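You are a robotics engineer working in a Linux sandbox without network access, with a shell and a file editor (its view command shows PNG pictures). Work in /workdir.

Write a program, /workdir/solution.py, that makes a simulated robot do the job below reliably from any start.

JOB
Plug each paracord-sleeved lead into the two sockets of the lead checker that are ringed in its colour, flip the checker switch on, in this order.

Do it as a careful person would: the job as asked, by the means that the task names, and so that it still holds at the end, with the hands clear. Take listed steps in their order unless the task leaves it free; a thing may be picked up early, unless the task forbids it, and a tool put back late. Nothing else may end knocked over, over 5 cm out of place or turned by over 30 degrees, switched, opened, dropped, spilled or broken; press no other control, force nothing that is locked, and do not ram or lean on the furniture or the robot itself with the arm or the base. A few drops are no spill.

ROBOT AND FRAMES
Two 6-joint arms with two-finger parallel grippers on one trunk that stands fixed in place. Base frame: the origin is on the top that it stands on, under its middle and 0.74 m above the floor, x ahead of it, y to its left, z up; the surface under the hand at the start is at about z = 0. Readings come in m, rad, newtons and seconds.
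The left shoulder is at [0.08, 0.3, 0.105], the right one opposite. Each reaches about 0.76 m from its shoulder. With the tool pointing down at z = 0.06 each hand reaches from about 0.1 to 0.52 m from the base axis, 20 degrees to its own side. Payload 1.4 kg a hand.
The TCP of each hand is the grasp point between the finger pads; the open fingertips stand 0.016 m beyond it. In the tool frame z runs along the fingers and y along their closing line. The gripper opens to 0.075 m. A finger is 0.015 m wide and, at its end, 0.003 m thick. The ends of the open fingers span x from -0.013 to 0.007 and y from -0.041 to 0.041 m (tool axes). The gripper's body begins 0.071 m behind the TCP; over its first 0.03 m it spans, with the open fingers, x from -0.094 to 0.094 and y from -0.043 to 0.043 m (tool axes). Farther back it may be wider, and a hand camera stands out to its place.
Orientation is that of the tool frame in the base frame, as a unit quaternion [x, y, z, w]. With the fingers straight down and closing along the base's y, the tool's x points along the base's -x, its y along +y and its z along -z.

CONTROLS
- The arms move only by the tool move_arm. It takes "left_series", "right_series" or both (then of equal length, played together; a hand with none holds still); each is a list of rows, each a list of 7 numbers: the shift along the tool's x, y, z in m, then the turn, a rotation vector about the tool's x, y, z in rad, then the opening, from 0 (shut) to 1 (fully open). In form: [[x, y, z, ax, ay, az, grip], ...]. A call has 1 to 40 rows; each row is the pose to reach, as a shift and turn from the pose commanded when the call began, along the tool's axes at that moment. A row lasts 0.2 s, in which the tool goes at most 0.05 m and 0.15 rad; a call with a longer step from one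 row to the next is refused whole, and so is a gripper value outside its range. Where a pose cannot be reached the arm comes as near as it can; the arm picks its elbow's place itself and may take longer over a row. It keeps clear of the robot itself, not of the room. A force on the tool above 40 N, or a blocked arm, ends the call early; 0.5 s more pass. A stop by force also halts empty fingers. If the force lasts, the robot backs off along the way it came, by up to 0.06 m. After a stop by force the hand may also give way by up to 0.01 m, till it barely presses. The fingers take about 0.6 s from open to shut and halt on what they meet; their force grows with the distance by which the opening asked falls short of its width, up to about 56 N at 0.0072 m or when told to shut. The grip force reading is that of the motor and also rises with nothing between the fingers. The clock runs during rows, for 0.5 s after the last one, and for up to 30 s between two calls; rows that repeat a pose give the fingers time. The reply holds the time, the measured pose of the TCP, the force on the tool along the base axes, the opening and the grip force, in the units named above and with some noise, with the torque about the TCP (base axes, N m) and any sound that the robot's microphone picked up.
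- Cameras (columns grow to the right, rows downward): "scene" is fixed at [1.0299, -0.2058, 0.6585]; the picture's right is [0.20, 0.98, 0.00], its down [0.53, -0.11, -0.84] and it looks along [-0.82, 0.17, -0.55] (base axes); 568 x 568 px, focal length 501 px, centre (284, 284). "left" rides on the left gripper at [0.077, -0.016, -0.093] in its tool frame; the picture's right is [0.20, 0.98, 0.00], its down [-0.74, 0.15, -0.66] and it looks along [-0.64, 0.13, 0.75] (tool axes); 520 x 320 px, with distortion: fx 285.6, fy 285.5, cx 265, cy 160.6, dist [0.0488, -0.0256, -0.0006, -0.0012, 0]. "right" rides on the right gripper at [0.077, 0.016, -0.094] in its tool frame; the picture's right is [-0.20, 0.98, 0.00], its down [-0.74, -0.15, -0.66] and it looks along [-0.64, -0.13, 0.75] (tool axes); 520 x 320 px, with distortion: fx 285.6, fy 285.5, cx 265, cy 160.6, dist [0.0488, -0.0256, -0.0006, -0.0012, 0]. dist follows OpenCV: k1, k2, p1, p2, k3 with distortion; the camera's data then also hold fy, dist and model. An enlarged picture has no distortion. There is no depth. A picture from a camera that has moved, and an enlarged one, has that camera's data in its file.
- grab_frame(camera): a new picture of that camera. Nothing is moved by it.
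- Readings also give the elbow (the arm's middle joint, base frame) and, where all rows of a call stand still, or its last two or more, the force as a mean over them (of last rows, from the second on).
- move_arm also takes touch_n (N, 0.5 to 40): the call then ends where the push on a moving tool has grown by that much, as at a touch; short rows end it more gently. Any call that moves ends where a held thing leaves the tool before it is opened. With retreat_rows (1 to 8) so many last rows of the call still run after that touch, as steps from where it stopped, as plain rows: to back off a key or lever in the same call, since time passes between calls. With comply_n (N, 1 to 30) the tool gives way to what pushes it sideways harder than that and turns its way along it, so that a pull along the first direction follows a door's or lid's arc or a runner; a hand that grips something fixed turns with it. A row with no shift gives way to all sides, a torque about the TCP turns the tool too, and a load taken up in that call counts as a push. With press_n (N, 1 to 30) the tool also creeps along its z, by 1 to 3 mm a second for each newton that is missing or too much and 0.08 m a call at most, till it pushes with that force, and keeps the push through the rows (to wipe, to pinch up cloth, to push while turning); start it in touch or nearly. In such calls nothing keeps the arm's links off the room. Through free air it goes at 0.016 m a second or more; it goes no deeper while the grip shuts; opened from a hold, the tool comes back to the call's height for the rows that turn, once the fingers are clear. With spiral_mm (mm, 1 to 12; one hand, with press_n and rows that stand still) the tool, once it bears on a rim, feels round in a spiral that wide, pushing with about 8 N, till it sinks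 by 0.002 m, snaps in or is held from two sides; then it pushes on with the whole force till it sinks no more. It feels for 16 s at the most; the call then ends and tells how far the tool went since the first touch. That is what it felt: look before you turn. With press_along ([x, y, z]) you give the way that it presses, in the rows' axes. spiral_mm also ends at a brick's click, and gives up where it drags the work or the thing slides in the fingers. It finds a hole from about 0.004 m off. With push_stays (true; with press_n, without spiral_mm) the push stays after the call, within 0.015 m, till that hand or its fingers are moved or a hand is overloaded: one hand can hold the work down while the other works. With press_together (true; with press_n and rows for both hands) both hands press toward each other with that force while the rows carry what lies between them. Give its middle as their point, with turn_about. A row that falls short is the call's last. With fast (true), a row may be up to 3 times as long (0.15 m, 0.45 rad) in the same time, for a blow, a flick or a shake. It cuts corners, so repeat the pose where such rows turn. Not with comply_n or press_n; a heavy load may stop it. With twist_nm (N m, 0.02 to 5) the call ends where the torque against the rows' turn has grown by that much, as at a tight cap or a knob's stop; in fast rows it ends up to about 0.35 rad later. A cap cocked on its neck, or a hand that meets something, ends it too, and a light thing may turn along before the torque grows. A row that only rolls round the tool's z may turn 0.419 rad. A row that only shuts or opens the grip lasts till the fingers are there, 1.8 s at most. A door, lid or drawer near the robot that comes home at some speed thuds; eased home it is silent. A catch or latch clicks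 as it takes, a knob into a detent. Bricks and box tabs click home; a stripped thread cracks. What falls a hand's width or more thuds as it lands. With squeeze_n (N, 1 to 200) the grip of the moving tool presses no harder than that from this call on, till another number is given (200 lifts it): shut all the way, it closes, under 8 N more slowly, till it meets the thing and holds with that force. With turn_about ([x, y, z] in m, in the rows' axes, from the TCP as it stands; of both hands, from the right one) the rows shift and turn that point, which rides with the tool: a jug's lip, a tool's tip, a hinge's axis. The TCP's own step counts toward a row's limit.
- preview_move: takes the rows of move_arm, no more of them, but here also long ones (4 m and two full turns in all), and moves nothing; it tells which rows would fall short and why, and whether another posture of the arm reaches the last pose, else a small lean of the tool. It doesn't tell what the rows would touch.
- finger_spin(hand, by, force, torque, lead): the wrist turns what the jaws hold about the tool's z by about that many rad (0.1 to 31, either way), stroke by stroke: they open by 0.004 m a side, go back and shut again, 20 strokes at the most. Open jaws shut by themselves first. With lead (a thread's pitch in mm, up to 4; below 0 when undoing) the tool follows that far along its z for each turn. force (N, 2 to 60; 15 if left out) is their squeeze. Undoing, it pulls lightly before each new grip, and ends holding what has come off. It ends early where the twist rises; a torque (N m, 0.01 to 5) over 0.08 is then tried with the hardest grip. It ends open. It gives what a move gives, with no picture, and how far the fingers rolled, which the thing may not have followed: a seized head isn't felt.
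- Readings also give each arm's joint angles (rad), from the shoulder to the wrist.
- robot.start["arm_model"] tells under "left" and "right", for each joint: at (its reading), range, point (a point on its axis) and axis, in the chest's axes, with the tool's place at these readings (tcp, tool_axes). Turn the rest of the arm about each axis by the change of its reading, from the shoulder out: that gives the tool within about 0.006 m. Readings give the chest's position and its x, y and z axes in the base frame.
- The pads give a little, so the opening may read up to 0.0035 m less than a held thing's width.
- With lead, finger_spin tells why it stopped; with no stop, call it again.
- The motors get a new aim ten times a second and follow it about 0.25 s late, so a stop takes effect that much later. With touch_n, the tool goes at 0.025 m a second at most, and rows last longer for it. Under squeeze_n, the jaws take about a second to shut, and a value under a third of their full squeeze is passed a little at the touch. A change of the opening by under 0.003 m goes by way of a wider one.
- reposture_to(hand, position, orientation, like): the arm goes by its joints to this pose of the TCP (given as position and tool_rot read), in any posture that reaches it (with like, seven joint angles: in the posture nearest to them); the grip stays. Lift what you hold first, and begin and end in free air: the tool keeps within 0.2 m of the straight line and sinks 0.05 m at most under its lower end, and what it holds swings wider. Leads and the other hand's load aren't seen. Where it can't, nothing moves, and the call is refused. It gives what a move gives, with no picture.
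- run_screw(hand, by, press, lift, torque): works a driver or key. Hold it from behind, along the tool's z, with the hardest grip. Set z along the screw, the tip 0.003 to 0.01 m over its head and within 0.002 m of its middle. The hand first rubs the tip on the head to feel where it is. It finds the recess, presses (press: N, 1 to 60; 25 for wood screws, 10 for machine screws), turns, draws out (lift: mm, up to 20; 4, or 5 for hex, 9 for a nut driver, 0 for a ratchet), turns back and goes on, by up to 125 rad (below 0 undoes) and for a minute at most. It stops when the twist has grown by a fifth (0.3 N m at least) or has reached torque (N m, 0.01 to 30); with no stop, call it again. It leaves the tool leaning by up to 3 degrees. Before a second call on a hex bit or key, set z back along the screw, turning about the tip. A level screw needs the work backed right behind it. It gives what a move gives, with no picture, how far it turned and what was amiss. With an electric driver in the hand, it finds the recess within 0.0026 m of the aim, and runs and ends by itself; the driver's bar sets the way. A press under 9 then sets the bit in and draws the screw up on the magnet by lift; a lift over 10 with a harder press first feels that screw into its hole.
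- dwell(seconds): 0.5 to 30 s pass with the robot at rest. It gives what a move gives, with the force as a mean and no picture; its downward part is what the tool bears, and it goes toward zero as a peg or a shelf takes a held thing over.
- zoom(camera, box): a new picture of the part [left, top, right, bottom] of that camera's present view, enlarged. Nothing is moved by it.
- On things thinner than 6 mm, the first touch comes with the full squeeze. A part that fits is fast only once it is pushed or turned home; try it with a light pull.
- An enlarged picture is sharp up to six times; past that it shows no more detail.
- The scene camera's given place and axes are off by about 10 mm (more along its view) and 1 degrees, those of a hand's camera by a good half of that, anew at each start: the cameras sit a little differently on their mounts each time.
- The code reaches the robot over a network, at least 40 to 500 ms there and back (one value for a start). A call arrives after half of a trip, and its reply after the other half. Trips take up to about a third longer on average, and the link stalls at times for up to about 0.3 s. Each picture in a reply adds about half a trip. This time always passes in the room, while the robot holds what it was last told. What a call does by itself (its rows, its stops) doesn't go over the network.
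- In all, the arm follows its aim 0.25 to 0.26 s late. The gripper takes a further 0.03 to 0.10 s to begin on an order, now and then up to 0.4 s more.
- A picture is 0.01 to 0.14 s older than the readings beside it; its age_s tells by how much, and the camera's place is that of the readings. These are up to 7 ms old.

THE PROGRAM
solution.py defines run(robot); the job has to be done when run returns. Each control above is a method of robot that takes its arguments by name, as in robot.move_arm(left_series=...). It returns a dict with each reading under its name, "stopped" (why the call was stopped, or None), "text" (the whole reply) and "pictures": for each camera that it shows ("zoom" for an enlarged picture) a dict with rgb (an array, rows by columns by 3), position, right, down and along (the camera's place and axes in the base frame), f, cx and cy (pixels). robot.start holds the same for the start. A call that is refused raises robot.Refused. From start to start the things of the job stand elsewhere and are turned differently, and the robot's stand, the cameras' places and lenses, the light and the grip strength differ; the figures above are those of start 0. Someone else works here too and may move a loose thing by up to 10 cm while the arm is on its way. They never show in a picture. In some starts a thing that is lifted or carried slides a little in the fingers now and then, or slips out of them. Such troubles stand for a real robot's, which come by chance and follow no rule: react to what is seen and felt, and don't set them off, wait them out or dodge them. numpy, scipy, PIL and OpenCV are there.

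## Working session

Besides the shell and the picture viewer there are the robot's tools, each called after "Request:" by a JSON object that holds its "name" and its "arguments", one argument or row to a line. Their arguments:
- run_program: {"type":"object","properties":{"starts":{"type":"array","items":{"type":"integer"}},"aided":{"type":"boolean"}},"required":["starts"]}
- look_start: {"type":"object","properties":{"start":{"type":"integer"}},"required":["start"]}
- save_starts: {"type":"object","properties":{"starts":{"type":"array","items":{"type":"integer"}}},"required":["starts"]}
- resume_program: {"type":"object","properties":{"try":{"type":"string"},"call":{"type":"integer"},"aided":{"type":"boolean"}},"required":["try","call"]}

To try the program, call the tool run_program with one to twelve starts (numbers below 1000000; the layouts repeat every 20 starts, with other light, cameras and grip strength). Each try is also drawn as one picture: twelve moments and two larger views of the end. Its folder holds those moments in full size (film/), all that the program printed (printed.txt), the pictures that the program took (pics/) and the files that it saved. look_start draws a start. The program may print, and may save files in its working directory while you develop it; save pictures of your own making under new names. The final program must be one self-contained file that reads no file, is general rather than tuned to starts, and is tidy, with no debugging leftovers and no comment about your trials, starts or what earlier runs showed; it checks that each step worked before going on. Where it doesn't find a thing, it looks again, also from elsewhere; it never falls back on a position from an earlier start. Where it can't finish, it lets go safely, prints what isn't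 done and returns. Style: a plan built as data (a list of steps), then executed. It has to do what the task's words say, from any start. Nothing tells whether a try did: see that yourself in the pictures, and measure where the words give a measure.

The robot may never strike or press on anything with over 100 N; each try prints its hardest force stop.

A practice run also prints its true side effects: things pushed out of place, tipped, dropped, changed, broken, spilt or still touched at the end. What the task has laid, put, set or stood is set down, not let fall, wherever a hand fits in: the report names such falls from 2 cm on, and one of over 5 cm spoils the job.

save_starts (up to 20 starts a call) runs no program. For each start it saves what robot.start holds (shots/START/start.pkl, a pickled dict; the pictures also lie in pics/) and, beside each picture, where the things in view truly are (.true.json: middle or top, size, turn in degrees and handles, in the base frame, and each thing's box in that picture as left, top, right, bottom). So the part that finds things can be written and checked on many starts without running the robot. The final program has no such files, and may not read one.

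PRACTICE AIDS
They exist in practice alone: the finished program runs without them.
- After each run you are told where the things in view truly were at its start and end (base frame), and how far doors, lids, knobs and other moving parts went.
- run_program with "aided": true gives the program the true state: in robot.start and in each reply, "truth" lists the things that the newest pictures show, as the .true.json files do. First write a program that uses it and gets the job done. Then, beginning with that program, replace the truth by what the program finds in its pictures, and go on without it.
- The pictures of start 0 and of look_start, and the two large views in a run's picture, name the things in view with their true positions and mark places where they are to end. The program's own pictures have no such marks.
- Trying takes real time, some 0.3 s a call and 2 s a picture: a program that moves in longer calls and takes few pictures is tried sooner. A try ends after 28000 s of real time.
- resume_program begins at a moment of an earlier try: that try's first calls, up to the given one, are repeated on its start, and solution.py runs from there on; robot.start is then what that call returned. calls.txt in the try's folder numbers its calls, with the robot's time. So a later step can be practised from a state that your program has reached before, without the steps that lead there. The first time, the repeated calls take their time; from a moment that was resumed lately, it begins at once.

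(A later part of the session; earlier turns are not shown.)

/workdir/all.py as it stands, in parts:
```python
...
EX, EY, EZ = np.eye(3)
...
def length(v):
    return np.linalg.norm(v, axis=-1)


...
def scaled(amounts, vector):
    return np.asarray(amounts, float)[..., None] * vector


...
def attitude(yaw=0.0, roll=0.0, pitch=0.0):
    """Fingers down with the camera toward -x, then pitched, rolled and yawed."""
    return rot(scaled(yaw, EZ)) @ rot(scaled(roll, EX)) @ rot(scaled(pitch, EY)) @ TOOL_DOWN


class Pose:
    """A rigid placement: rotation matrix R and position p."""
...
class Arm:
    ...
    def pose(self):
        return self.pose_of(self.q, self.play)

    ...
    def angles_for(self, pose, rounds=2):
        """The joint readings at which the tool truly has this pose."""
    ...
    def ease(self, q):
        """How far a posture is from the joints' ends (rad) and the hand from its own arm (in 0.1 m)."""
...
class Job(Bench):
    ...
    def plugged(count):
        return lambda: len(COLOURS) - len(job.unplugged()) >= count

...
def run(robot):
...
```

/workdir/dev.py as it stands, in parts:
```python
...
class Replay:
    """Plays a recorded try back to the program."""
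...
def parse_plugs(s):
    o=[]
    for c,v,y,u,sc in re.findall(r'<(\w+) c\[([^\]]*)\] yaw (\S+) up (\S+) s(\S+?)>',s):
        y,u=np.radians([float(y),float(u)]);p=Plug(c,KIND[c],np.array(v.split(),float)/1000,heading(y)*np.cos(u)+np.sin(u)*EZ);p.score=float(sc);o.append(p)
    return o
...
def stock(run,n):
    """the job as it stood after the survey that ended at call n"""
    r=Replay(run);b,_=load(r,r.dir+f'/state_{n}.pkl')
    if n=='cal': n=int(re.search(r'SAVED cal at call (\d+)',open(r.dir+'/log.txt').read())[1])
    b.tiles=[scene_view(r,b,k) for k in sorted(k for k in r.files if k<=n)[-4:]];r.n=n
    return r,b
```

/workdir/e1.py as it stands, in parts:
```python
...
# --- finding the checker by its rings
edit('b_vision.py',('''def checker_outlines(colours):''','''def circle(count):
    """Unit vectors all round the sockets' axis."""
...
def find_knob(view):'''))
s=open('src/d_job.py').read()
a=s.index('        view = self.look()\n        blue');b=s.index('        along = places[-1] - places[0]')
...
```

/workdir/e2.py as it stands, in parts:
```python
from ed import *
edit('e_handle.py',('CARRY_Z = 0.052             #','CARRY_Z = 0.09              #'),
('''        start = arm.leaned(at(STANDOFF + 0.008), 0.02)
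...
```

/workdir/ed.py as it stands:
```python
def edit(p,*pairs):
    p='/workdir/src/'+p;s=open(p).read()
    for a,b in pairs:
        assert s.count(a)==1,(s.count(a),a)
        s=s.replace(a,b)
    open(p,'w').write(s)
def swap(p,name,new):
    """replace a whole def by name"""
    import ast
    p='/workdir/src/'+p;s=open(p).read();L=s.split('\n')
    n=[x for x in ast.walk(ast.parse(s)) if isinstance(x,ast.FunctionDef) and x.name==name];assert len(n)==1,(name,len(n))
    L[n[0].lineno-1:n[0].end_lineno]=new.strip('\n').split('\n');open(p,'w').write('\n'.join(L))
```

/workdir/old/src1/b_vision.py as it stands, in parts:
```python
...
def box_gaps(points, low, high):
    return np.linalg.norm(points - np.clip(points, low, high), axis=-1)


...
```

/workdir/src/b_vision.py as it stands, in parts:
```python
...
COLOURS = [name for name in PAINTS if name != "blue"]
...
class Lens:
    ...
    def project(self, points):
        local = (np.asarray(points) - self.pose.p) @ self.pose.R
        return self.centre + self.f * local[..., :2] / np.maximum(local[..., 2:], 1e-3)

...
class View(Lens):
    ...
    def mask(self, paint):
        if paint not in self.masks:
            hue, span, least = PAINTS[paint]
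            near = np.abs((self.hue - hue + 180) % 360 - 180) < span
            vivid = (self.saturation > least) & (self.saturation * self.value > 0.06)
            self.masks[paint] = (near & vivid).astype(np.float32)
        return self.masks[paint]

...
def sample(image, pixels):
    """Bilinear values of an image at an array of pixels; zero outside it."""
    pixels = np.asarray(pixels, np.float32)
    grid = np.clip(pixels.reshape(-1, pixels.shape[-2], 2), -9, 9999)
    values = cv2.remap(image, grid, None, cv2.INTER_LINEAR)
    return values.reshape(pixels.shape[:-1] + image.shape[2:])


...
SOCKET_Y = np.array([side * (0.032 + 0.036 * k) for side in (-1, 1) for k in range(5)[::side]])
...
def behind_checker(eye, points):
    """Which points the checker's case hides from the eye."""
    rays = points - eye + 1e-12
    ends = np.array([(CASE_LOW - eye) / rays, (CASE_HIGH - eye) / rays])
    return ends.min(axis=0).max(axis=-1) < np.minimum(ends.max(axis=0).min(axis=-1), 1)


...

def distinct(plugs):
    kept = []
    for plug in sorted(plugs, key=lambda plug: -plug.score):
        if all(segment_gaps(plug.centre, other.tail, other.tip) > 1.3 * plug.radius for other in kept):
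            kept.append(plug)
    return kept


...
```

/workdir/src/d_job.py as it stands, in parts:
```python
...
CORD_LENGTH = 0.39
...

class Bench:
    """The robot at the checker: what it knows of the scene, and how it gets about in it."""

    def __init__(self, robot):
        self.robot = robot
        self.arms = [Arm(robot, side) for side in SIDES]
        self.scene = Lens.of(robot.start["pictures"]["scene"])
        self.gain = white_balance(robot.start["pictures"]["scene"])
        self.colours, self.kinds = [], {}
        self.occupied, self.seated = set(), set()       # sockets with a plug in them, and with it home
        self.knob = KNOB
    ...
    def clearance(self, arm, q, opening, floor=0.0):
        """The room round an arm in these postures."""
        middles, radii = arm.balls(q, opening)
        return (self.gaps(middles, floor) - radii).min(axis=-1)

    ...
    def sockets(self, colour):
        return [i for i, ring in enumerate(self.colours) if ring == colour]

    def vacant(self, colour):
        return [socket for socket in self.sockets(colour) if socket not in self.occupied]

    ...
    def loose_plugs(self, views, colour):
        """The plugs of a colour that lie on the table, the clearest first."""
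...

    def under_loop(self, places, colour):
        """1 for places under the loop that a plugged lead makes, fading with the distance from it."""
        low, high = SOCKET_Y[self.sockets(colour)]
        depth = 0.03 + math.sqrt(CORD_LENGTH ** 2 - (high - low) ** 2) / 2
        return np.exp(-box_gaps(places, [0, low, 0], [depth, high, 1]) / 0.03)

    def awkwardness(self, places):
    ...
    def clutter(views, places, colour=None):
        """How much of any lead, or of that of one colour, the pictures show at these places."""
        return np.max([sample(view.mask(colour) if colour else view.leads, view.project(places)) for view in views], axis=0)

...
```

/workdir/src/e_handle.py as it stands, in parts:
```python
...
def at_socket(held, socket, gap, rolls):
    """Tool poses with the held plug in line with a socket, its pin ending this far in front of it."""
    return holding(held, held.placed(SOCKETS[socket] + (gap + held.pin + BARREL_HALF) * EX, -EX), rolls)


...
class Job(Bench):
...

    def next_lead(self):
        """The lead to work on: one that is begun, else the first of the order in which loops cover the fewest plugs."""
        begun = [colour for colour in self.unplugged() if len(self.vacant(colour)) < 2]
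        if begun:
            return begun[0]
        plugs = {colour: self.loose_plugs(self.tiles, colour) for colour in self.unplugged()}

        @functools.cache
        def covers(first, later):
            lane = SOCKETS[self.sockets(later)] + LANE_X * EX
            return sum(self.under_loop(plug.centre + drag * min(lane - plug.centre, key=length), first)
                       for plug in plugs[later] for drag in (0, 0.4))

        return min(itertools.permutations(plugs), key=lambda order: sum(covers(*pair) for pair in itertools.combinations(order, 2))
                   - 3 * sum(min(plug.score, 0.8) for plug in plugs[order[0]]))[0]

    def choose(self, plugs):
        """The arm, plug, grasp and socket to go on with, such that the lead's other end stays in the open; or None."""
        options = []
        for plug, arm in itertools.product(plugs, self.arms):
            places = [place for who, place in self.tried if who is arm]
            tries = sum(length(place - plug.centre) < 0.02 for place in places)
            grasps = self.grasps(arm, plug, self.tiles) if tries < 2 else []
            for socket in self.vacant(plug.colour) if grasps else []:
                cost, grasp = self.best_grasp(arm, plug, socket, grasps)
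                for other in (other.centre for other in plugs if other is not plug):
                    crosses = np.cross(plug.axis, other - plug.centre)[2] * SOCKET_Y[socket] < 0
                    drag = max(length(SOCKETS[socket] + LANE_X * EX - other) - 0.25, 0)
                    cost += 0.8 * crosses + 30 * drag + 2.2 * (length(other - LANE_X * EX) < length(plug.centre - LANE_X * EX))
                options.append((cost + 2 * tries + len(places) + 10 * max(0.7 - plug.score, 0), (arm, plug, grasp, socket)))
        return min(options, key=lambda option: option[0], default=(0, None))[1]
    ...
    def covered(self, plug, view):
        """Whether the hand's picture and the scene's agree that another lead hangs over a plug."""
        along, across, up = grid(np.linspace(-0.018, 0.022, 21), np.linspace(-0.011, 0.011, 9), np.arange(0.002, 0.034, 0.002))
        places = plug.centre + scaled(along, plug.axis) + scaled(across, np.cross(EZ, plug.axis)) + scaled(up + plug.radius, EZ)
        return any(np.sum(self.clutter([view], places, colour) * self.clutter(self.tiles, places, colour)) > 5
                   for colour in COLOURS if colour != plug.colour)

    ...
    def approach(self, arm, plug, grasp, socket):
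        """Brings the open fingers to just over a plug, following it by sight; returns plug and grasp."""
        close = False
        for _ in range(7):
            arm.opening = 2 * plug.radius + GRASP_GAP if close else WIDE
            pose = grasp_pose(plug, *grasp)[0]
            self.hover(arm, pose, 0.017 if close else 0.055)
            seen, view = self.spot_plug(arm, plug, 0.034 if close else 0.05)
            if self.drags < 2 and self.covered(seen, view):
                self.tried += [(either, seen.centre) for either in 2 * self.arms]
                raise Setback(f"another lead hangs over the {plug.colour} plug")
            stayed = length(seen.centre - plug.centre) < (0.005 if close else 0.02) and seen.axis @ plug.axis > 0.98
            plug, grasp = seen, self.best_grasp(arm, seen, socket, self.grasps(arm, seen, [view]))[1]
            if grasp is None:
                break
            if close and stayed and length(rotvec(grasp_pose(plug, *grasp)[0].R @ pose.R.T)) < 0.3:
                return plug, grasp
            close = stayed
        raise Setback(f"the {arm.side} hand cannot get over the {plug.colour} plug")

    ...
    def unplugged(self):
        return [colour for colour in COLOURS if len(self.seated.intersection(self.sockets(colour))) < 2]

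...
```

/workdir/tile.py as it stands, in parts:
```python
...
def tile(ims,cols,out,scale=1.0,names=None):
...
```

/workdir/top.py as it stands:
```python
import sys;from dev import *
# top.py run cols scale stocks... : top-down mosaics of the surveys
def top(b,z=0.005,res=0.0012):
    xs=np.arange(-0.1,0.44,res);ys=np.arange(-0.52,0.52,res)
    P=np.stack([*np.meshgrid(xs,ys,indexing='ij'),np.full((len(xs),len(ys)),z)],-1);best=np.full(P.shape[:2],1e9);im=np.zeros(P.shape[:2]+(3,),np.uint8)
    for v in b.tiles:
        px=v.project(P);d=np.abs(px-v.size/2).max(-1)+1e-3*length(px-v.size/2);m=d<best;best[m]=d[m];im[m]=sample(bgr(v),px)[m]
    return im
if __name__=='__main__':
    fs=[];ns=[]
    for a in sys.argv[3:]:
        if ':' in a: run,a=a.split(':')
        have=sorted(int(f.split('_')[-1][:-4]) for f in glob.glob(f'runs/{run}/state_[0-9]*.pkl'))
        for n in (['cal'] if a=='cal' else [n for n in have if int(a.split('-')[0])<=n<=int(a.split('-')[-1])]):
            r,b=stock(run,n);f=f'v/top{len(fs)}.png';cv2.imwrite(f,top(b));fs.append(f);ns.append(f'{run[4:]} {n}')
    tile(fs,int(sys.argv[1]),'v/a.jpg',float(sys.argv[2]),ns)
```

View /workdir/v/a.jpg

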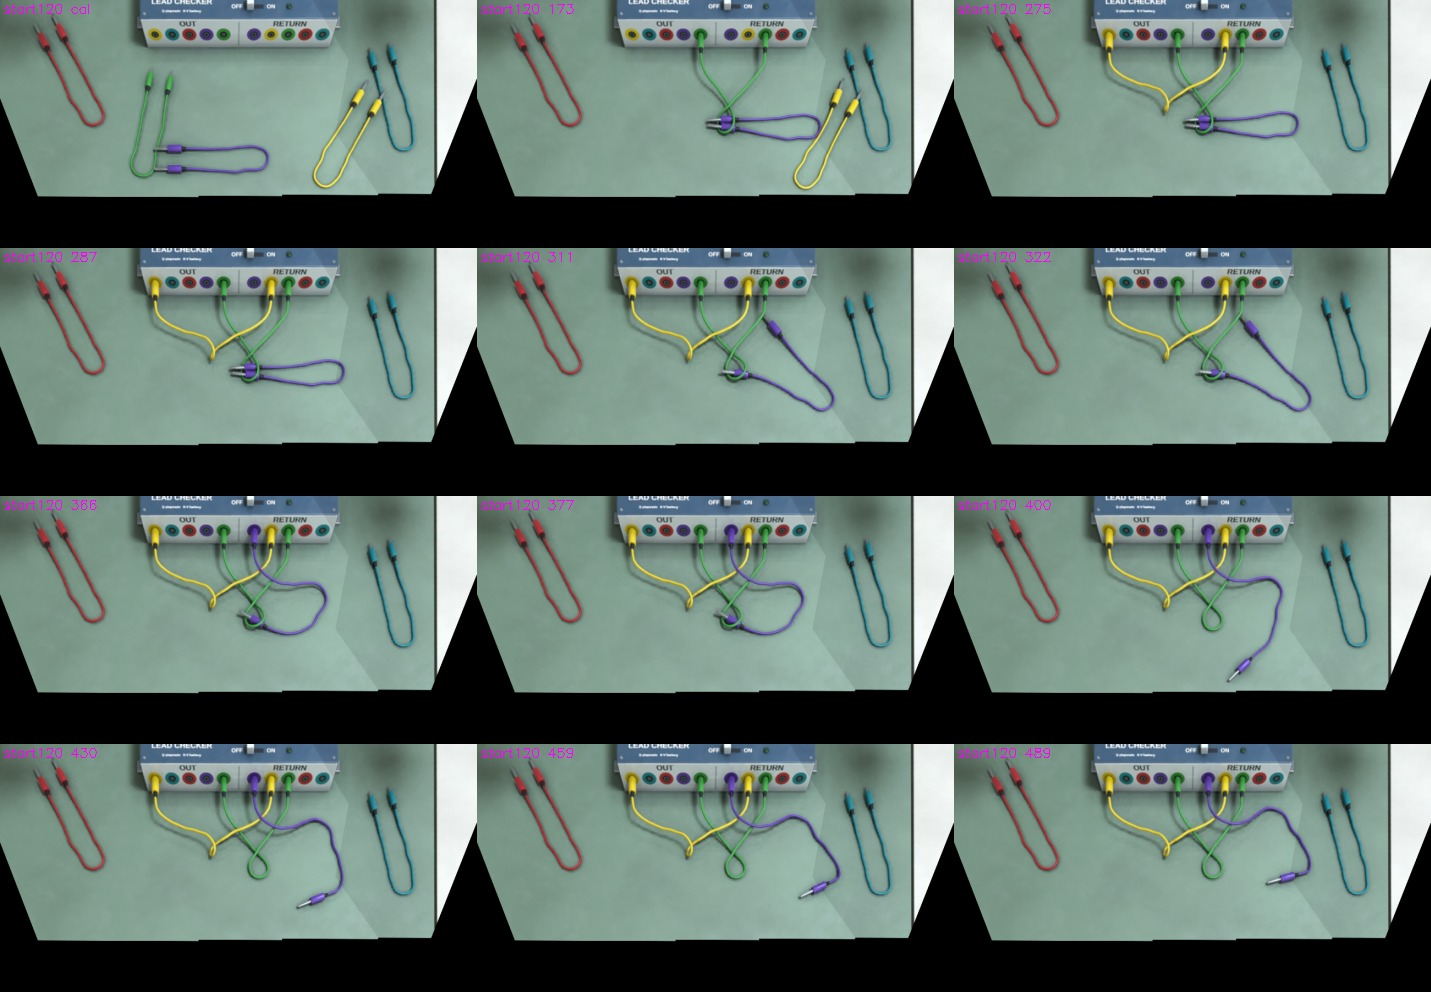

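```bash
cd /workdir && python3 lg.py 013_start120 399 500; python3 lg.py 013_start35 76 215; python3 lg.py 013_start62 360 560;python3 lg.py 013_start32 425 520; python3 top.py 3 0.55 013_start42:cal 260-500 690-710 013_start25:cal 320-326 510-520
```

```text
013_start120: |400 survey() occ [] seated 5 knob 22.3
400 t741  (L, <purple c[271.7 110.6 7.5] y-45.8 u1.0 s0.93>, (3.14, 0, -0.279, 0.002), 3) |402 see ([271.6 112.8 7.5] y-45.4 u-0.0 s0.74>) |404 see ([272.1 112.5 7.5] y-45.3 u-0.0 s0.46>) g (3.14, 0, -0.209, 0.002)) |408 h [-2.1 0 12.2] y-180.0 u12.3 s0.47> w 13.7 !408 deliver: purple plug needs another grip; |408 laying_pose(L) -> P[222.3 204 20] |420 put_down(L) -> None |430 survey() occ [] seated 5 knob 22.3
430 t793  (L, <purple c[238.6 170.8 7.5] y-67.6 u0.6 s0.87>, (3.14, 0, 0, 0.002), 3) |432 see ([239.5 173.4 7.5] y-68.4 u-0.0 s0.66>) |434 see ([239.1 173.6 7.5] y-68.1 u-0.0 s0.74>) g (3.14, 0, 0, 0.002)) |438 h [-2.8 -0 11.1] y180.0 u2.9 s0.68> w 13.5 !438 deliver: purple plug needs another grip; |438 laying_pose(L) -> P[201.7 242.9 19.5] |449 put_down(L) -> None |459 survey() occ [] seated 5 knob 22.3
459 t844  (L, <purple c[214.3 224.4 7.5] y-62.7 u0.8 s0.93>, (3.14, 0, 0, 0.002), 3) |461 see ([214.9 226.3 7.5] y-64.3 u-0.0 s0.58>) |463 see ([214.7 226.9 7.5] y-64.2 u-0.0 s0.63>) g (3.14, 0, 0, 0.002)) |467 h [-3 0.2 11.2] y-180.0 u0.3 s0.62> w 13.6 !467 deliver: purple plug needs another grip; |467 laying_pose(L) -> P[162.2 222.1 19.7] |479 put_down(L) -> None |489 survey() occ [] seated 5 knob 22.0
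489 t896  (L, <purple c[191.7 205.5 7.5] y-72.7 u0.7 s0.88>, (0, 0, 0.279, 0.005), 3) |491 see ([192.7 206.5 8.9] y-75.5 u-7.6 s0.96>) |493 see ([193.2 206.9 7.5] y-74.8 u0.0 s0.89>) g (0, 0, 0.209, 0.002)) |497 h [2.4 0.2 11.8] y0.1 u11.6 s0.66> w 13.7
013_start35: |77 survey() occ [] seated 0 knob 22.3
77 t183  (L, <purple c[187.8 -30.4 7.5] y-82.3 u1.8 s0.93>, (3.14, 0, -0.14, 0.002), 5) |79 see ([187.8 -31.2 7.5] y-84.2 u-0.0 s0.82>) |81 see ([189.5 -31.8 7.5] y-84.0 u-0.0 s0.82>) g (3.14, 0, -0.14, 0.002)) |85 h [-4 0.3 12] y-180.0 u7.8 s0.63> w 13.6 !85 deliver: purple plug needs another grip; |85 laying_pose(L) -> P[124.1 -16.2 19.8] |96 put_down(L) -> None |106 survey() occ [] seated 0 knob 22.3
106 t231  (R, <purple c[120.2 -18 7.5] y-122.0 u-1.1 s0.93>, (0, 0, -0.209, 0.002), 5) |108 see ([120 -19.8 7.5] y-121.0 u0.0 s0.59>) |110 see ([120.8 -20.2 7.5] y-120.5 u0.0 s0.72>) g (0, 0, -0.209, 0.002)) |114 h [-0.7 -0.5 13] y-0.1 u-12.0 s0.68> w 13.4 !114 deliver: purple plug needs another grip; |114 laying_pose(R) -> P[117.1 -21.8 21.1] |122 put_down(R) -> None |132 survey() occ [] seated 0 knob 22.3
132 t274  (L, <purple c[118.6 -18.8 7.5] y-122.2 u-1.0 s0.93>, (0, 0, 0, 0.002), 5) |134 see ([119.1 -19.3 7.5] y-121.5 u0.0 s0.89>) |136 see ([119.6 -19.7 7.5] y-121.7 u-0.0 s0.86>) g (0, 0, 0, 0.002)) |140 h [1.8 0.2 11.5] y0.0 u-0.1 s0.71> w 13.5 |148 h [1.8 0.1 11.6] y0.1 u-0.2 s0.66> w 13.5 x1 |179 survey() occ [] seated 1 knob 22.3
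179 t340  (L, <purple c[234.9 -67.5 7.5] y-80.0 u2.4 s0.98>, (3.14, 0, -0.489, 0.002), 3) |181 see ([234.3 -64.9 8.8] y-81.1 u-7.0 s0.63>) |183 see ([235.9 -70 7.5] y-84.2 u-0.0 s0.36>) |185 see ([235.5 -68.4 7.5] y-82.6 u0.0 s0.53>) |187 see ([236 -69.8 7.5] y-83.5 u-0.0 s0.37>) g (3.14, 0, -0.489, 0.002)) |191 h [-3.5 0.5 15.7] y-180.0 u28.1 s0.39> w 13.5 !191 deliver: purple plug needs another grip; |191 laying_pose(L) -> P[124.8 9.3 20.7] |201 put_down(L) -> None |211 survey() occ [] seated 1 knob 22.3
211 t389  (R, <purple c[97.6 -46.3 7.5] y-127.7 u-1.1 s0.89>, (0, 0, -0.0698, 0.002), 3) |213 see ([99 -48.8 7.5] y-128.1 u0.0 s0.70>) |215 see ([99.1 -48.3 7.5] y-127.5 u0.0 s0.83>) g (0, 0, -0.0698, 0.002))
013_start62: |368 survey() occ [] seated 6 knob 22.3
368 t546  (L, <teal c[136.1 107.9 6] y64.4 u0.0 s0.90>, (0, 0, 0, 0.002), 9) |370 see ([140.6 107.8 8.6] y91.5 u-14.3 s0.95>) |372 see ([140 106.5 8.5] y91.3 u-14.0 s1.00>) |374 see ([140.3 106.9 9.1] y91.3 u-13.6 s0.92>) g (0, 0, 0, 0.002)) |378 h [1.8 0.3 12.1] y-0.0 u13.6 s0.84> w 10.8 |388 h [1.9 0.4 12] y0.0 u13.7 s0.82> w 10.6 !413 insert: teal plug did not find its socket; |413 laying_pose(L) -> P[104.7 299.6 18.2] |423 put_down(L) -> None |433 survey() occ [] seated 6 knob 22.3
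433 t662  (R, <teal c[118.9 -96 5.9] y-64.4 u0.9 s0.93>, (0, 0, 0, 0.002), 9) |435 see ([124.3 -96.6 8.4] y-93.7 u-13.0 s0.89>) |437 see ([124.3 -91.4 6.7] y-94.6 u-3.6 s0.82>) |439 see ([124.3 -94.1 9.7] y-95.4 u1.7 s0.78>) g (0, 0, 0, 0.002)) |443 h [4.1 -0 11.8] y0.0 u11.3 s0.86> w 10.8 !443 deliver: teal plug needs another grip; |443 laying_pose(R) -> P[105.9 -257.8 17.8] |455 put_down(R) -> None |465 survey() occ [] seated 6 knob 22.3
465 t710  (L, <teal c[129.7 154.6 6] y128.9 u-0.6 s0.82>, (0, 0, 0, 0.008), 1) |467 see ([127.5 156.8 6] y128.4 u0.0 s0.86>) |469 see ([127.9 156 6] y128.4 u0.0 s0.92>) g (0, 0, 0, 0.002)) |473 h [1.2 0.4 12.7] y0.1 u0.2 s0.81> w 10.7 |484 h [1.3 0.4 12.7] y0.1 u0.2 s0.59> w 10.7 x1 |511 survey() occ [] seated 7 knob 22.3
511 t772  (R, <teal c[104.6 -253.1 6] y-118.3 u-0.1 s0.93>, (0, 0, 0, 0.008), 9) |513 see ([106.5 -252.8 7.1] y-109.4 u5.8 s0.92>) |515 see ([106.9 -252.5 7.6] y-109.5 u6.7 s0.88>) g (0, 0, 0, 0.002)) |519 h [0.9 -0.1 12.4] y0.0 u-6.4 s0.79> w 10.7 |533 h [0.8 -0.1 12.4] y0.0 u-6.5 s0.68> w 10.7 x1
013_start32: |426 see ([97.1 304.3 7.5] y126.2 u-0.0 s0.76>) g (0, 0, 0, 0.002)) |430 h [-0.9 0 10.5] y-0.1 u0.9 s0.73> w 13.4 |446 h [-0.8 0 10.3] y-0.1 u1.1 s0.64> w 13.4 !474 seat: yellow plug did not snap home; |474 laying_pose(L) -> P[139.4 240 18.8] |492 put_down(L) -> None |502 survey() occ [] seated 7 knob 22.5
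502 t890  (L, <yellow c[149.9 213.2 7.5] y139.2 u-0.9 s0.94>, (0, 0, 0, 0.002), 0) |504 see ([151.1 214.7 7.5] y139.3 u0.0 s0.89>) |506 see ([151.2 214.4 7.5] y139.2 u0.0 s0.89>) g (0, 0, 0, 0.002)) |510 h [0.9 0.1 11.4] y0.1 u-0.4 s0.76> w 13.3
```

View /workdir/v/a.jpg

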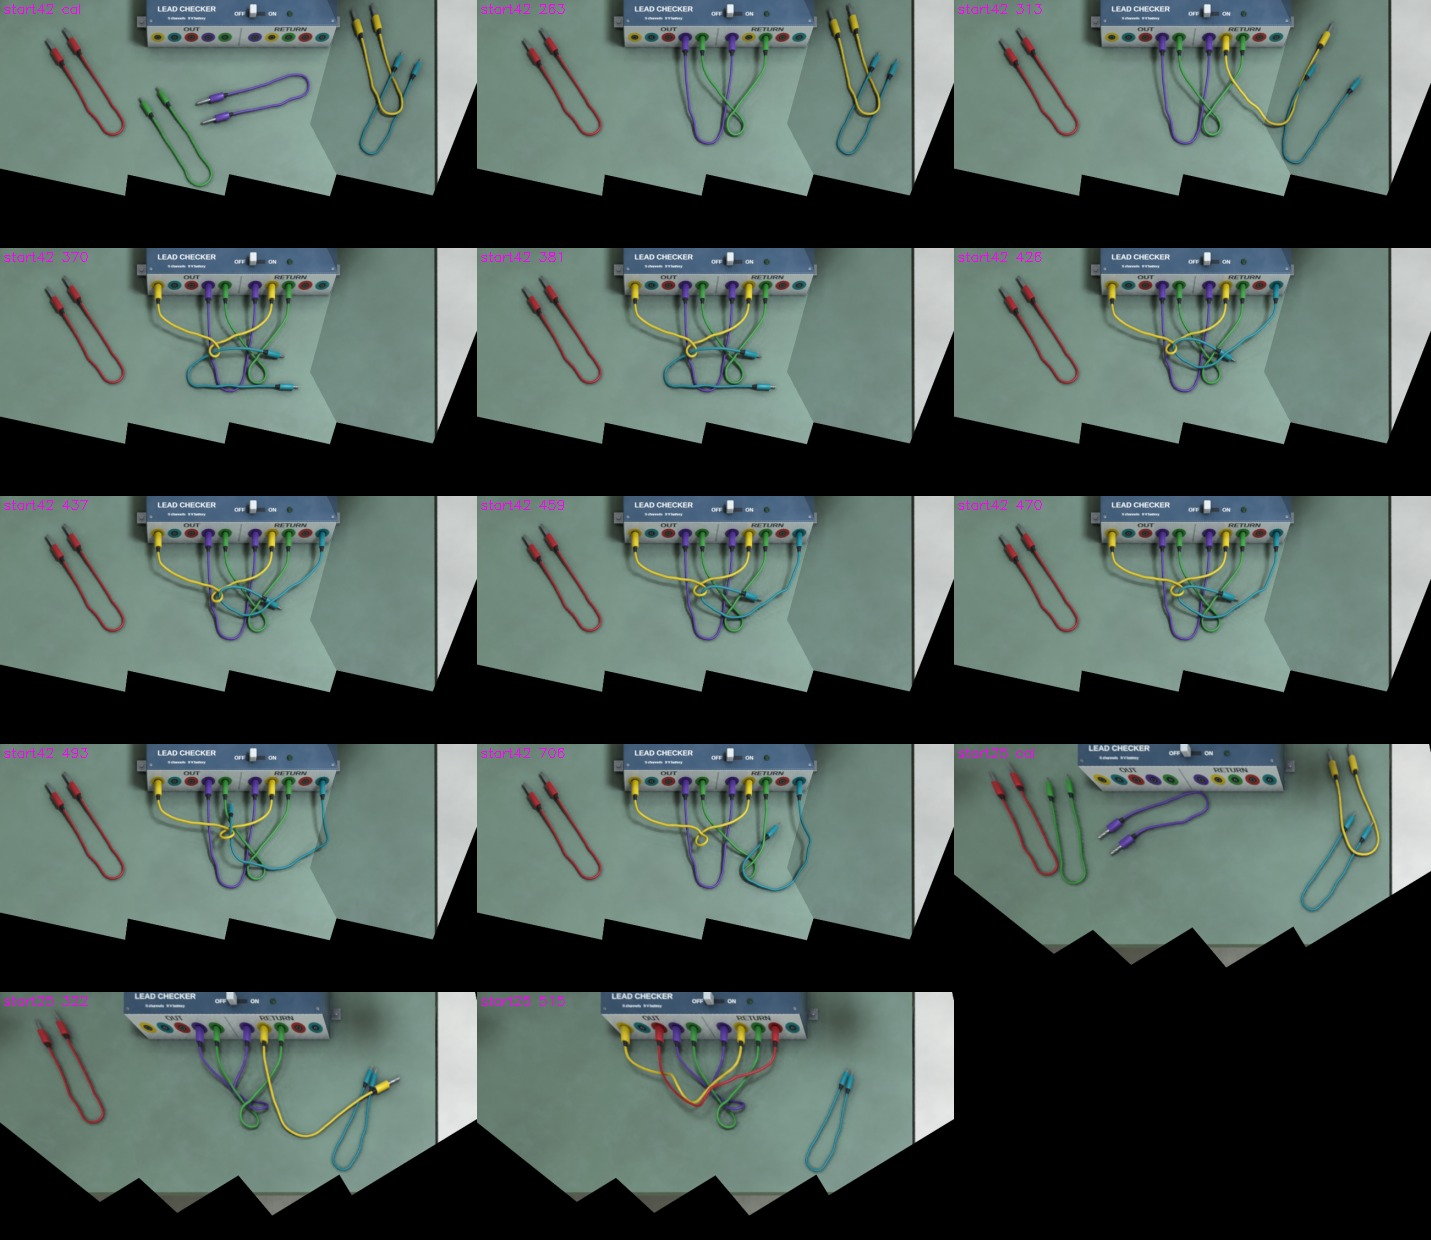

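```bash
cd /workdir && cat > pm.py <<'E'
import sys;from dev import *
# pm.py cols scale run:call call ...
fs=[];ns=[]
for a in sys.argv[3:]:
    if ':' in a: run,a=a.split(':');r=Replay(run)
    lo,hi=int(a.split('-')[0]),int(a.split('-')[-1])
    for n in range(lo,hi+1):
        if n in r.files: fs.append(r.files[n]);ns.append(f'{run[9:]} {n}')
tile(fs,int(sys.argv[1]),'v/a.jpg',float(sys.argv[2]),ns)
E
python3 pm.py 3 0.8 013_start42:372 428 461 013_start25:324 013_start187:277 013_start163:381 441 013_start120:277 313 013_start62:374 378 388 435 439 443
```

```text
(no output)
```

View /workdir/v/a.jpg

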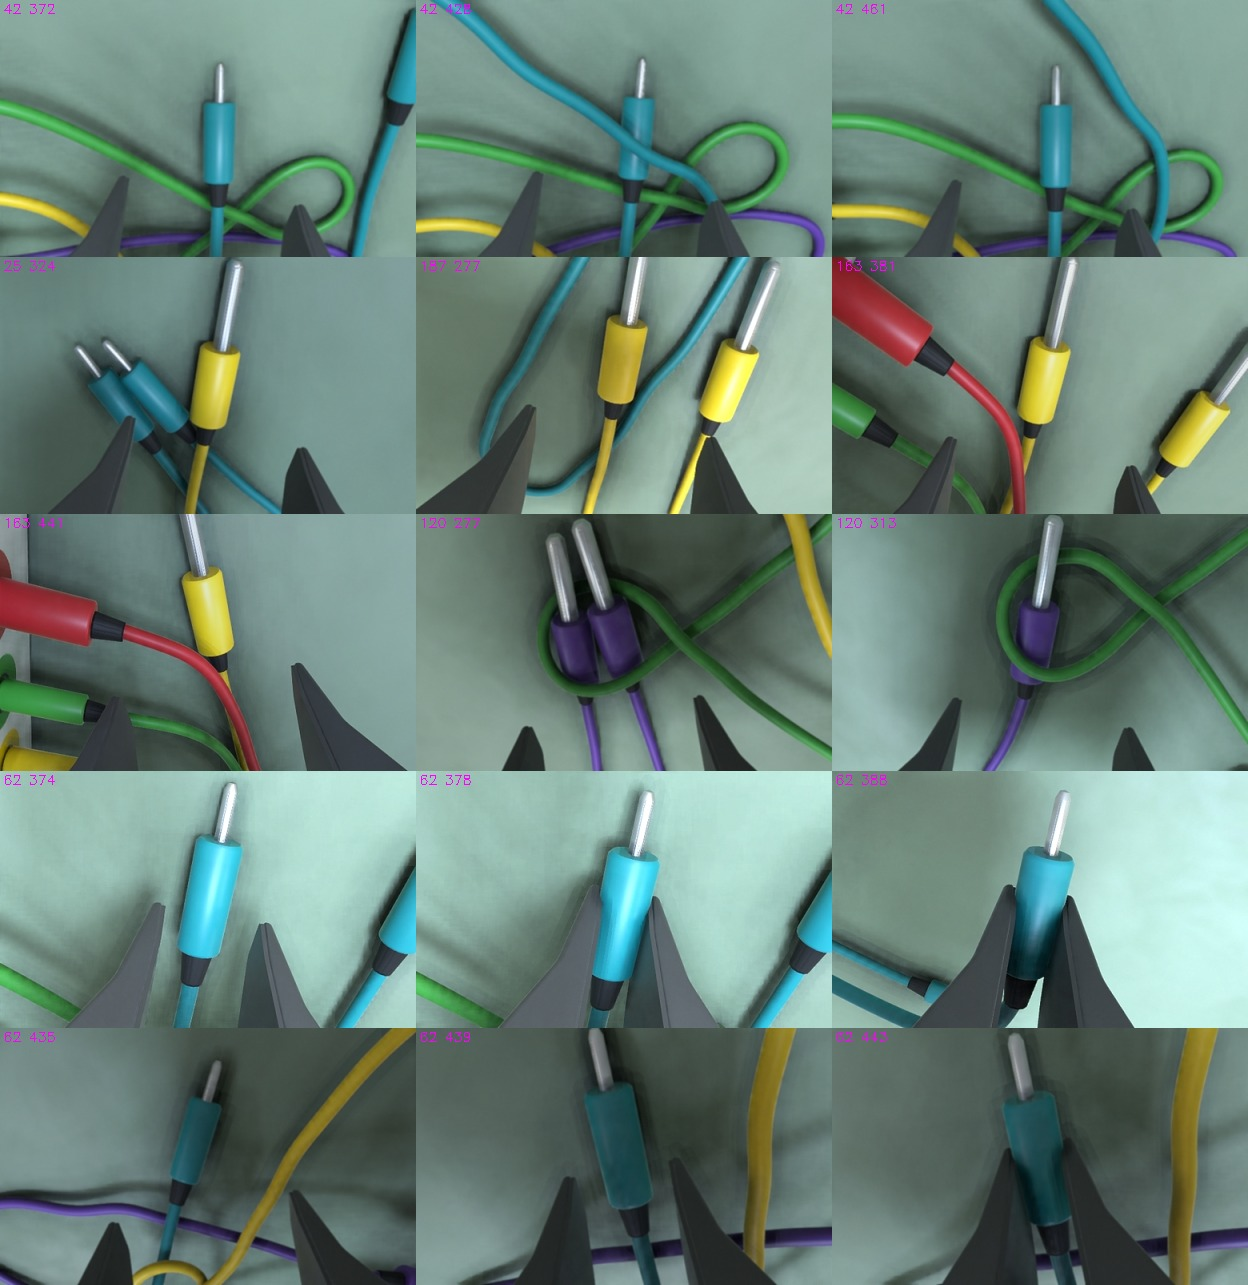

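```bash
cd /workdir && grep -h " feel" runs/013_start62/log.txt | awk -F- '$1>388 && $1<414' | sed 's/ t[0-9]* feel//; s/  */ /g' | tr '\n' ' '; echo; grep -h " feel" runs/013_start32/log.txt | awk -F- '$1>446 && $1<475' | sed 's/ t[0-9]* feel//; s/  */ /g' | uniq| tr '\n' ' '
```

```text
394-394(L, 9) -> (5.2, [ 0.9 -1. -2.3]) 396-396(L, 9) -> (4.78, [-1.9 0.6 -0.9]) 398-398(L, 9) -> (4.99, [-1. 0.3 -0.8]) 400-400(L, 9) -> (5.31, [ 2.2 -0.2 1.8]) 402-402(L, 9) -> (5.43, [ 2.5 -2.1 0.6]) 404-404(L, 9) -> (5.49, [ 1.6 0.6 -0. ]) 406-406(L, 9) -> (5.48, [2.1 2.5 1.4]) 408-408(L, 9) -> (5.28, [ 2.2 3.1 -1.5]) 410-410(L, 9) -> (5.43, [2.5 0.8 3.1]) 412-412(L, 9) -> (5.53, [ 2.4 -2.6 -0.9]) 
452-452(L, 0) -> (2.19, [-12.3 0.7 3.5]) 453-453(L, 0) -> (1.89, [-13.7 0.6 3.4]) 454-454(L, 0) -> (3.34, [-13.7 0.3 3. ]) 455-455(L, 0) -> (4.9, [-13.7 0.1 2.6]) 456-456(L, 0) -> (6.82, [-14.1 -0. 2.9]) 457-457(L, 0) -> (7.29, [-20.2 0.6 2.7]) 458-458(L, 0) -> (7.13, [-21.3 0. 2.9]) 459-459(L, 0) -> (8.88, [-21.3 -0.1 2.5]) 460-460(L, 0) -> (10.5, [-21.4 -0.2 2.7]) 461-461(L, 0) -> (12.3, [-21.5 -0.5 2.5]) 462-462(L, 0) -> (14.3, [-21.8 -1.1 2.4]) 463-463(L, 0) -> (16.6, [-22. -1.2 2.5]) 464-464(L, 0) -> (18.7, [-22.5 -1.7 2.4]) 465-465(L, 0) -> (20.8, [-24.1 -2.3 2.3]) 466-466(L, 0) -> (0.0926, [-22.6 0.2 3.2]) 467-467(L, 0) -> (-0.181, [-19.4 1.5 2.8]) 468-468(L, 0) -> (-0.233, [-18.9 1.6 2.3]) 469-469(L, 0) -> (-1.78, [-18.4 2.1 2.6]) 470-470(L, 0) -> (-3.93, [-18.1 2.4 2.4]) 471-471(L, 0) -> (-6.32, [-17.7 2.7 2.8]) 472-472(L, 0) -> (-1.85, [10.4 -3.3 -1.1]) 
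```

```bash
cd /workdir && cat > e3.py <<'E'
from ed import *
swap('e_handle.py','covered','@@')
edit('e_handle.py',('@@\n\n',''),('self.covered(seen, view)','covered(view, seen)'))
edit('b_vision.py',('''def distinct(plugs):''','''def covered(view, plug):
    """Whether another lead passes in front of a plug."""
    pixels = view.project(plug.centre + scaled(np.arange(-0.032, 0.022, 0.001), plug.axis))
    return any(sample(view.mask(colour), pixels).sum() > 3 for colour in COLOURS if colour != plug.colour)


def distinct(plugs):'''))
edit('d_job.py',('''    def under_loop(self, places, colour):
        """1 for places under the loop that a plugged lead makes, fading with the distance from it."""
        low, high = SOCKET_Y[self.sockets(colour)]
        depth = 0.03 + math.sqrt(CORD_LENGTH ** 2 - (high - low) ** 2) / 2
        return np.exp(-box_gaps(places, [0, low, 0], [depth, high, 1]) / 0.03)
''','''    def footprint(self, colour, plugs):
        """Which of the table's cells show the lead that has these loose plugs."""
        cells = (self.clutter(self.tiles, TABLE, colour) > 0.5) & ~behind_checker(self.scene.pose.p, TABLE)
        patches = ndimage.label(ndimage.maximum_filter(cells, 13))[0]
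        return cells & np.isin(patches, [patches.flat[length(TABLE - plug.centre).argmin()] for plug in plugs])

    def loop(self, colour):
        """The corners of the ground that a lead takes up once it is plugged."""
        low, high = SOCKET_Y[self.sockets(colour)]
        depth, middle = 0.04 + math.sqrt(CORD_LENGTH ** 2 - (high - low) ** 2) / 2, (low + high) / 2
        return np.array([(x, y) for x in (0, 0.6 * depth) for y in (low, high)] + [(depth, middle - 0.04), (depth, middle + 0.04)])

    def under_loop(self, places, colour):
        """1 for places under a plugged lead's loop, fading with the distance from it."""
        corners = self.loop(colour)
        return np.exp(-box_gaps(places[..., :2], corners.min(axis=0), corners.max(axis=0)) / 0.03)
'''),('''

class Bench:''','''TABLE = np.stack(np.meshgrid(np.arange(-0.15, 0.45, 0.002), np.arange(-0.65, 0.65, 0.002), 0.004), axis=-1)[:, :, 0]


class Bench:'''))
swap('e_handle.py','next_lead','''
    def next_lead(self):
        """The lead to work on: one that is begun, else the first of the order in which leads disturb each other least."""
        begun = [colour for colour in self.unplugged() if len(self.vacant(colour)) < 2]
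        if begun:
            return begun[0]
        plugs = {colour: self.loose_plugs(self.tiles, colour) for colour in self.unplugged()}
        cells = {colour: self.footprint(colour, plugs[colour]) for colour in plugs}

        @functools.cache
        def pieces(lead, other):
            """How many pieces of a lead touch another: one if it lies on top, more if it is crossed."""
            labels = ndimage.label(cells[lead], np.ones((3, 3)))[0]
            return len(set(labels[ndimage.maximum_filter(cells[other], 7)]) - {0})

        def tangled(lead):
            return any(pieces(lead, other) + pieces(other, lead) > 2 for other in plugs if other != lead)

        @functools.cache
        def harm(first, later):
            swept = cv2.convexHull(np.vstack([TABLE[cells[first]][:, :2], self.loop(first)]).astype(np.float32))
            inside = [math.exp(min(cv2.pointPolygonTest(swept, tuple(place[:2]), True), 0) / 0.02)
                      for place in TABLE[cells[later]][::5]]
            wider = np.ptp(self.loop(first)[:, 1]) - np.ptp(self.loop(later)[:, 1])
            return (sum(inside) / max(len(inside), 1) + 2 * max(wider, 0) + 0.4 * max(pieces(first, later) - 1, 0)
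                    + 0.3 * (tangled(later) and not tangled(first)))

        return min(itertools.permutations(plugs), key=lambda order: sum(harm(*pair) for pair in itertools.combinations(order, 2))
                   - sum(min(plug.score, 0.8) for plug in plugs[order[0]]))[0]
''')
E
python3 e3.py; cat > t53.py <<'E'
from top import *
fs=[];ns=[]
for run,n in [(d.split('/')[-1],'cal') for d in sorted(glob.glob('runs/013_*'))]+[('013_start163',178),('013_start163',276),('013_start120',173),('013_start42',263)]+[(f'011_start{k}','cal') for k in (3,4,6,8)]+[(f'012_start{k}','cal') for k in (11,16,17,18)]:
    r,b=stock(run,n);o='';t=time.time()
    while b.unplugged():
        c=b.next_lead();o+=c[0];b.seated|=set(b.sockets(c));b.occupied|=b.seated
    f=f'v/top{len(fs)}.png';cv2.imwrite(f,top(b));fs.append(f);ns.append(f'{run[9:]} {n} {o}')
print(time.time()-t)
tile(fs,4,'v/a.jpg',0.45,ns)
E
python3 t53.py
```

```text
11.214141368865967
```

View /workdir/v/a.jpg

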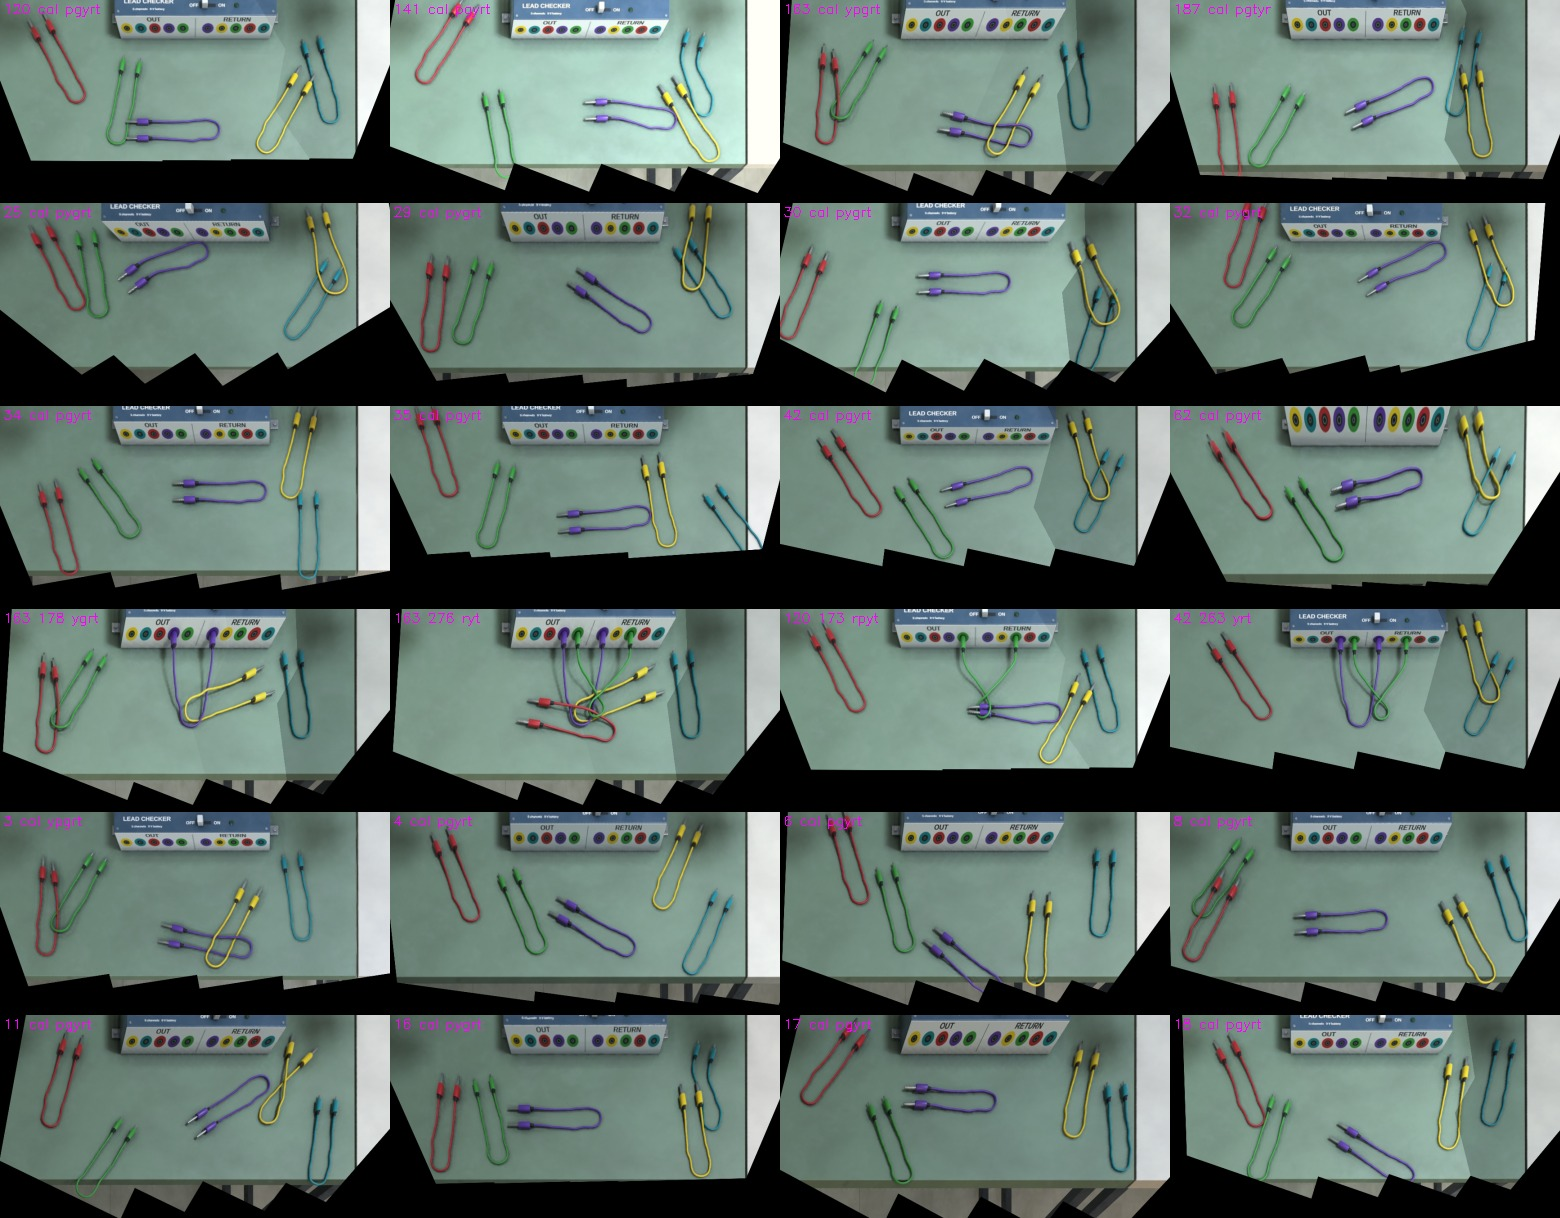

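```bash
cd /workdir && cat > e4.py <<'E'
from ed import *
swap('d_job.py','footprint','''
    def footprint(self, colour, plugs):
        """Which of the table's cells show a lead: patches of its colour at its plugs or in front of the checker."""
        cells = (self.clutter(self.tiles, TABLE, colour) > 0.5) & ~behind_checker(self.scene.pose.p, TABLE)
        patches = ndimage.label(ndimage.maximum_filter(cells, 13))[0]
        seeds = np.any([length(TABLE - 0.15 * EX) < 0.2] + [length(TABLE - plug.centre) < 0.01 for plug in plugs], axis=0)
        return cells & np.isin(patches, patches[seeds & ndimage.minimum_filter(cells, 2)])
''')
edit('e_handle.py',('- sum(min(plug.score, 0.8) for plug in plugs[order[0]]))[0]','- 0.3 * sum(min(plug.score, 0.8) for plug in plugs[order[0]]))[0]'))
E
python3 e4.py; cat > t54.py <<'E'
from dev import *
r,b=stock('013_start120',173);print(b.next_lead())
r,b=stock('013_start35',106);arm=b.arms[1]
held=parse_plugs('<purple c[-0.7 -0.5 13] yaw -0.1 up -12 s0.68>')[0]
rolls=np.radians(np.arange(-54,55,6))
for arm in b.arms:
  for gap in (0.01,-0.03):
    q=arm.angles_for(at_socket(held,5,gap,rolls));print(arm.ease(q).round(2));print((1000*b.clearance(arm,q,0.022)).round())
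r,b=stock('013_start120',430)
for arm in b.arms:
  for c in ([.2,.24],[.16,.22],[.2,.1],[.24,-.1]):
    sw=np.radians(np.arange(-140,141,20));print(c,arm.ease(arm.angles_for(Pose(attitude(sw),[*c,.019]))).round(2))
E
python3 t54.py
```

```text
purple
[ 0.67  0.78  0.83  0.89  0.95  0.99  0.91  0.83  0.75  0.67  0.58  0.49  0.4   0.3   0.19  0.07 -0.05 -0.19 -0.33]
[11. 20. 22. 23. 24. 25. 26. 27. 28. 30. 29. 27. 26. 25. 24. 17.  9.  0. -9.]
[ 0.57  0.62  0.67  0.73  0.79  0.86  0.92  0.86  0.77  0.69  0.6   0.51  0.42  0.32  0.21  0.1  -0.02 -0.14 -0.26]
[-13. -11.  -5.  -5.  -3.  -2.  -2.  -1.   0.   0.   0.  -1.  -2.  -2.  -3.  -5.  -5. -11. -13.]
[-0.77 -0.69 -0.61 -0.53 -0.45 -0.37 -0.3  -0.23 -0.22  0.03  0.31  0.5   0.67  0.83  0.98  1.14  1.11  1.07  1.02]
[-31. -20. -20. -20. -13.  -4.   5.  15.  15.  19.  16.  15.  14.  13.  13.  14.  16.  17.  11.]
[-0.8  -0.72 -0.64 -0.56 -0.48 -0.41 -0.33 -0.26 -0.05  0.21  0.4   0.57  0.74  0.89  1.05  1.08  1.05  1.02  0.93]
[-36. -26. -20. -20. -17.  -9.  -7.  -7.   0.   0.   0.  -1.  -2.  -2.  -3.  -5.  -5. -11. -13.]
[0.2, 0.24] [-0.03  0.33  0.44  0.4   0.37  0.34  0.33  0.33  0.35  0.38  0.41  0.45  0.16 -0.21 -0.59]
[0.16, 0.22] [ 0.06  0.42  0.5   0.47  0.45  0.43  0.42  0.43  0.44  0.47  0.49  0.45  0.09 -0.28 -0.67]
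[0.2, 0.1] [ 0.27  0.29  0.23  0.16  0.11  0.07  0.07  0.11  0.17  0.23  0.29  0.2  -0.17 -0.54 -0.93]
[0.24, -0.1] [-0.24 -0.24 -0.24 -0.24 -0.24 -0.24 -0.24 -0.24 -0.24 -0.24 -0.24 -0.24 -0.45 -0.83 -0.96]
[0.2, 0.24] [-0.89 -0.9  -0.52 -0.23 -0.23 -0.23 -0.23 -0.23 -0.23 -0.23 -0.23 -0.23 -0.23 -0.23 -0.23]
[0.16, 0.22] [-0.86 -0.93 -0.55 -0.23 -0.23 -0.23 -0.23 -0.23 -0.23 -0.23 -0.23 -0.23 -0.23 -0.23 -0.23]
[0.2, 0.1] [-1.07 -0.72 -0.34 -0.23 -0.23 -0.23 -0.23 -0.23 -0.23 -0.23 -0.23 -0.23 -0.23 -0.23 -0.23]
[0.24, -0.1] [-0.68 -0.3   0.07  0.32  0.26  0.19  0.12  0.06  0.03  0.05  0.11  0.18  0.25  0.31  0.03]
```

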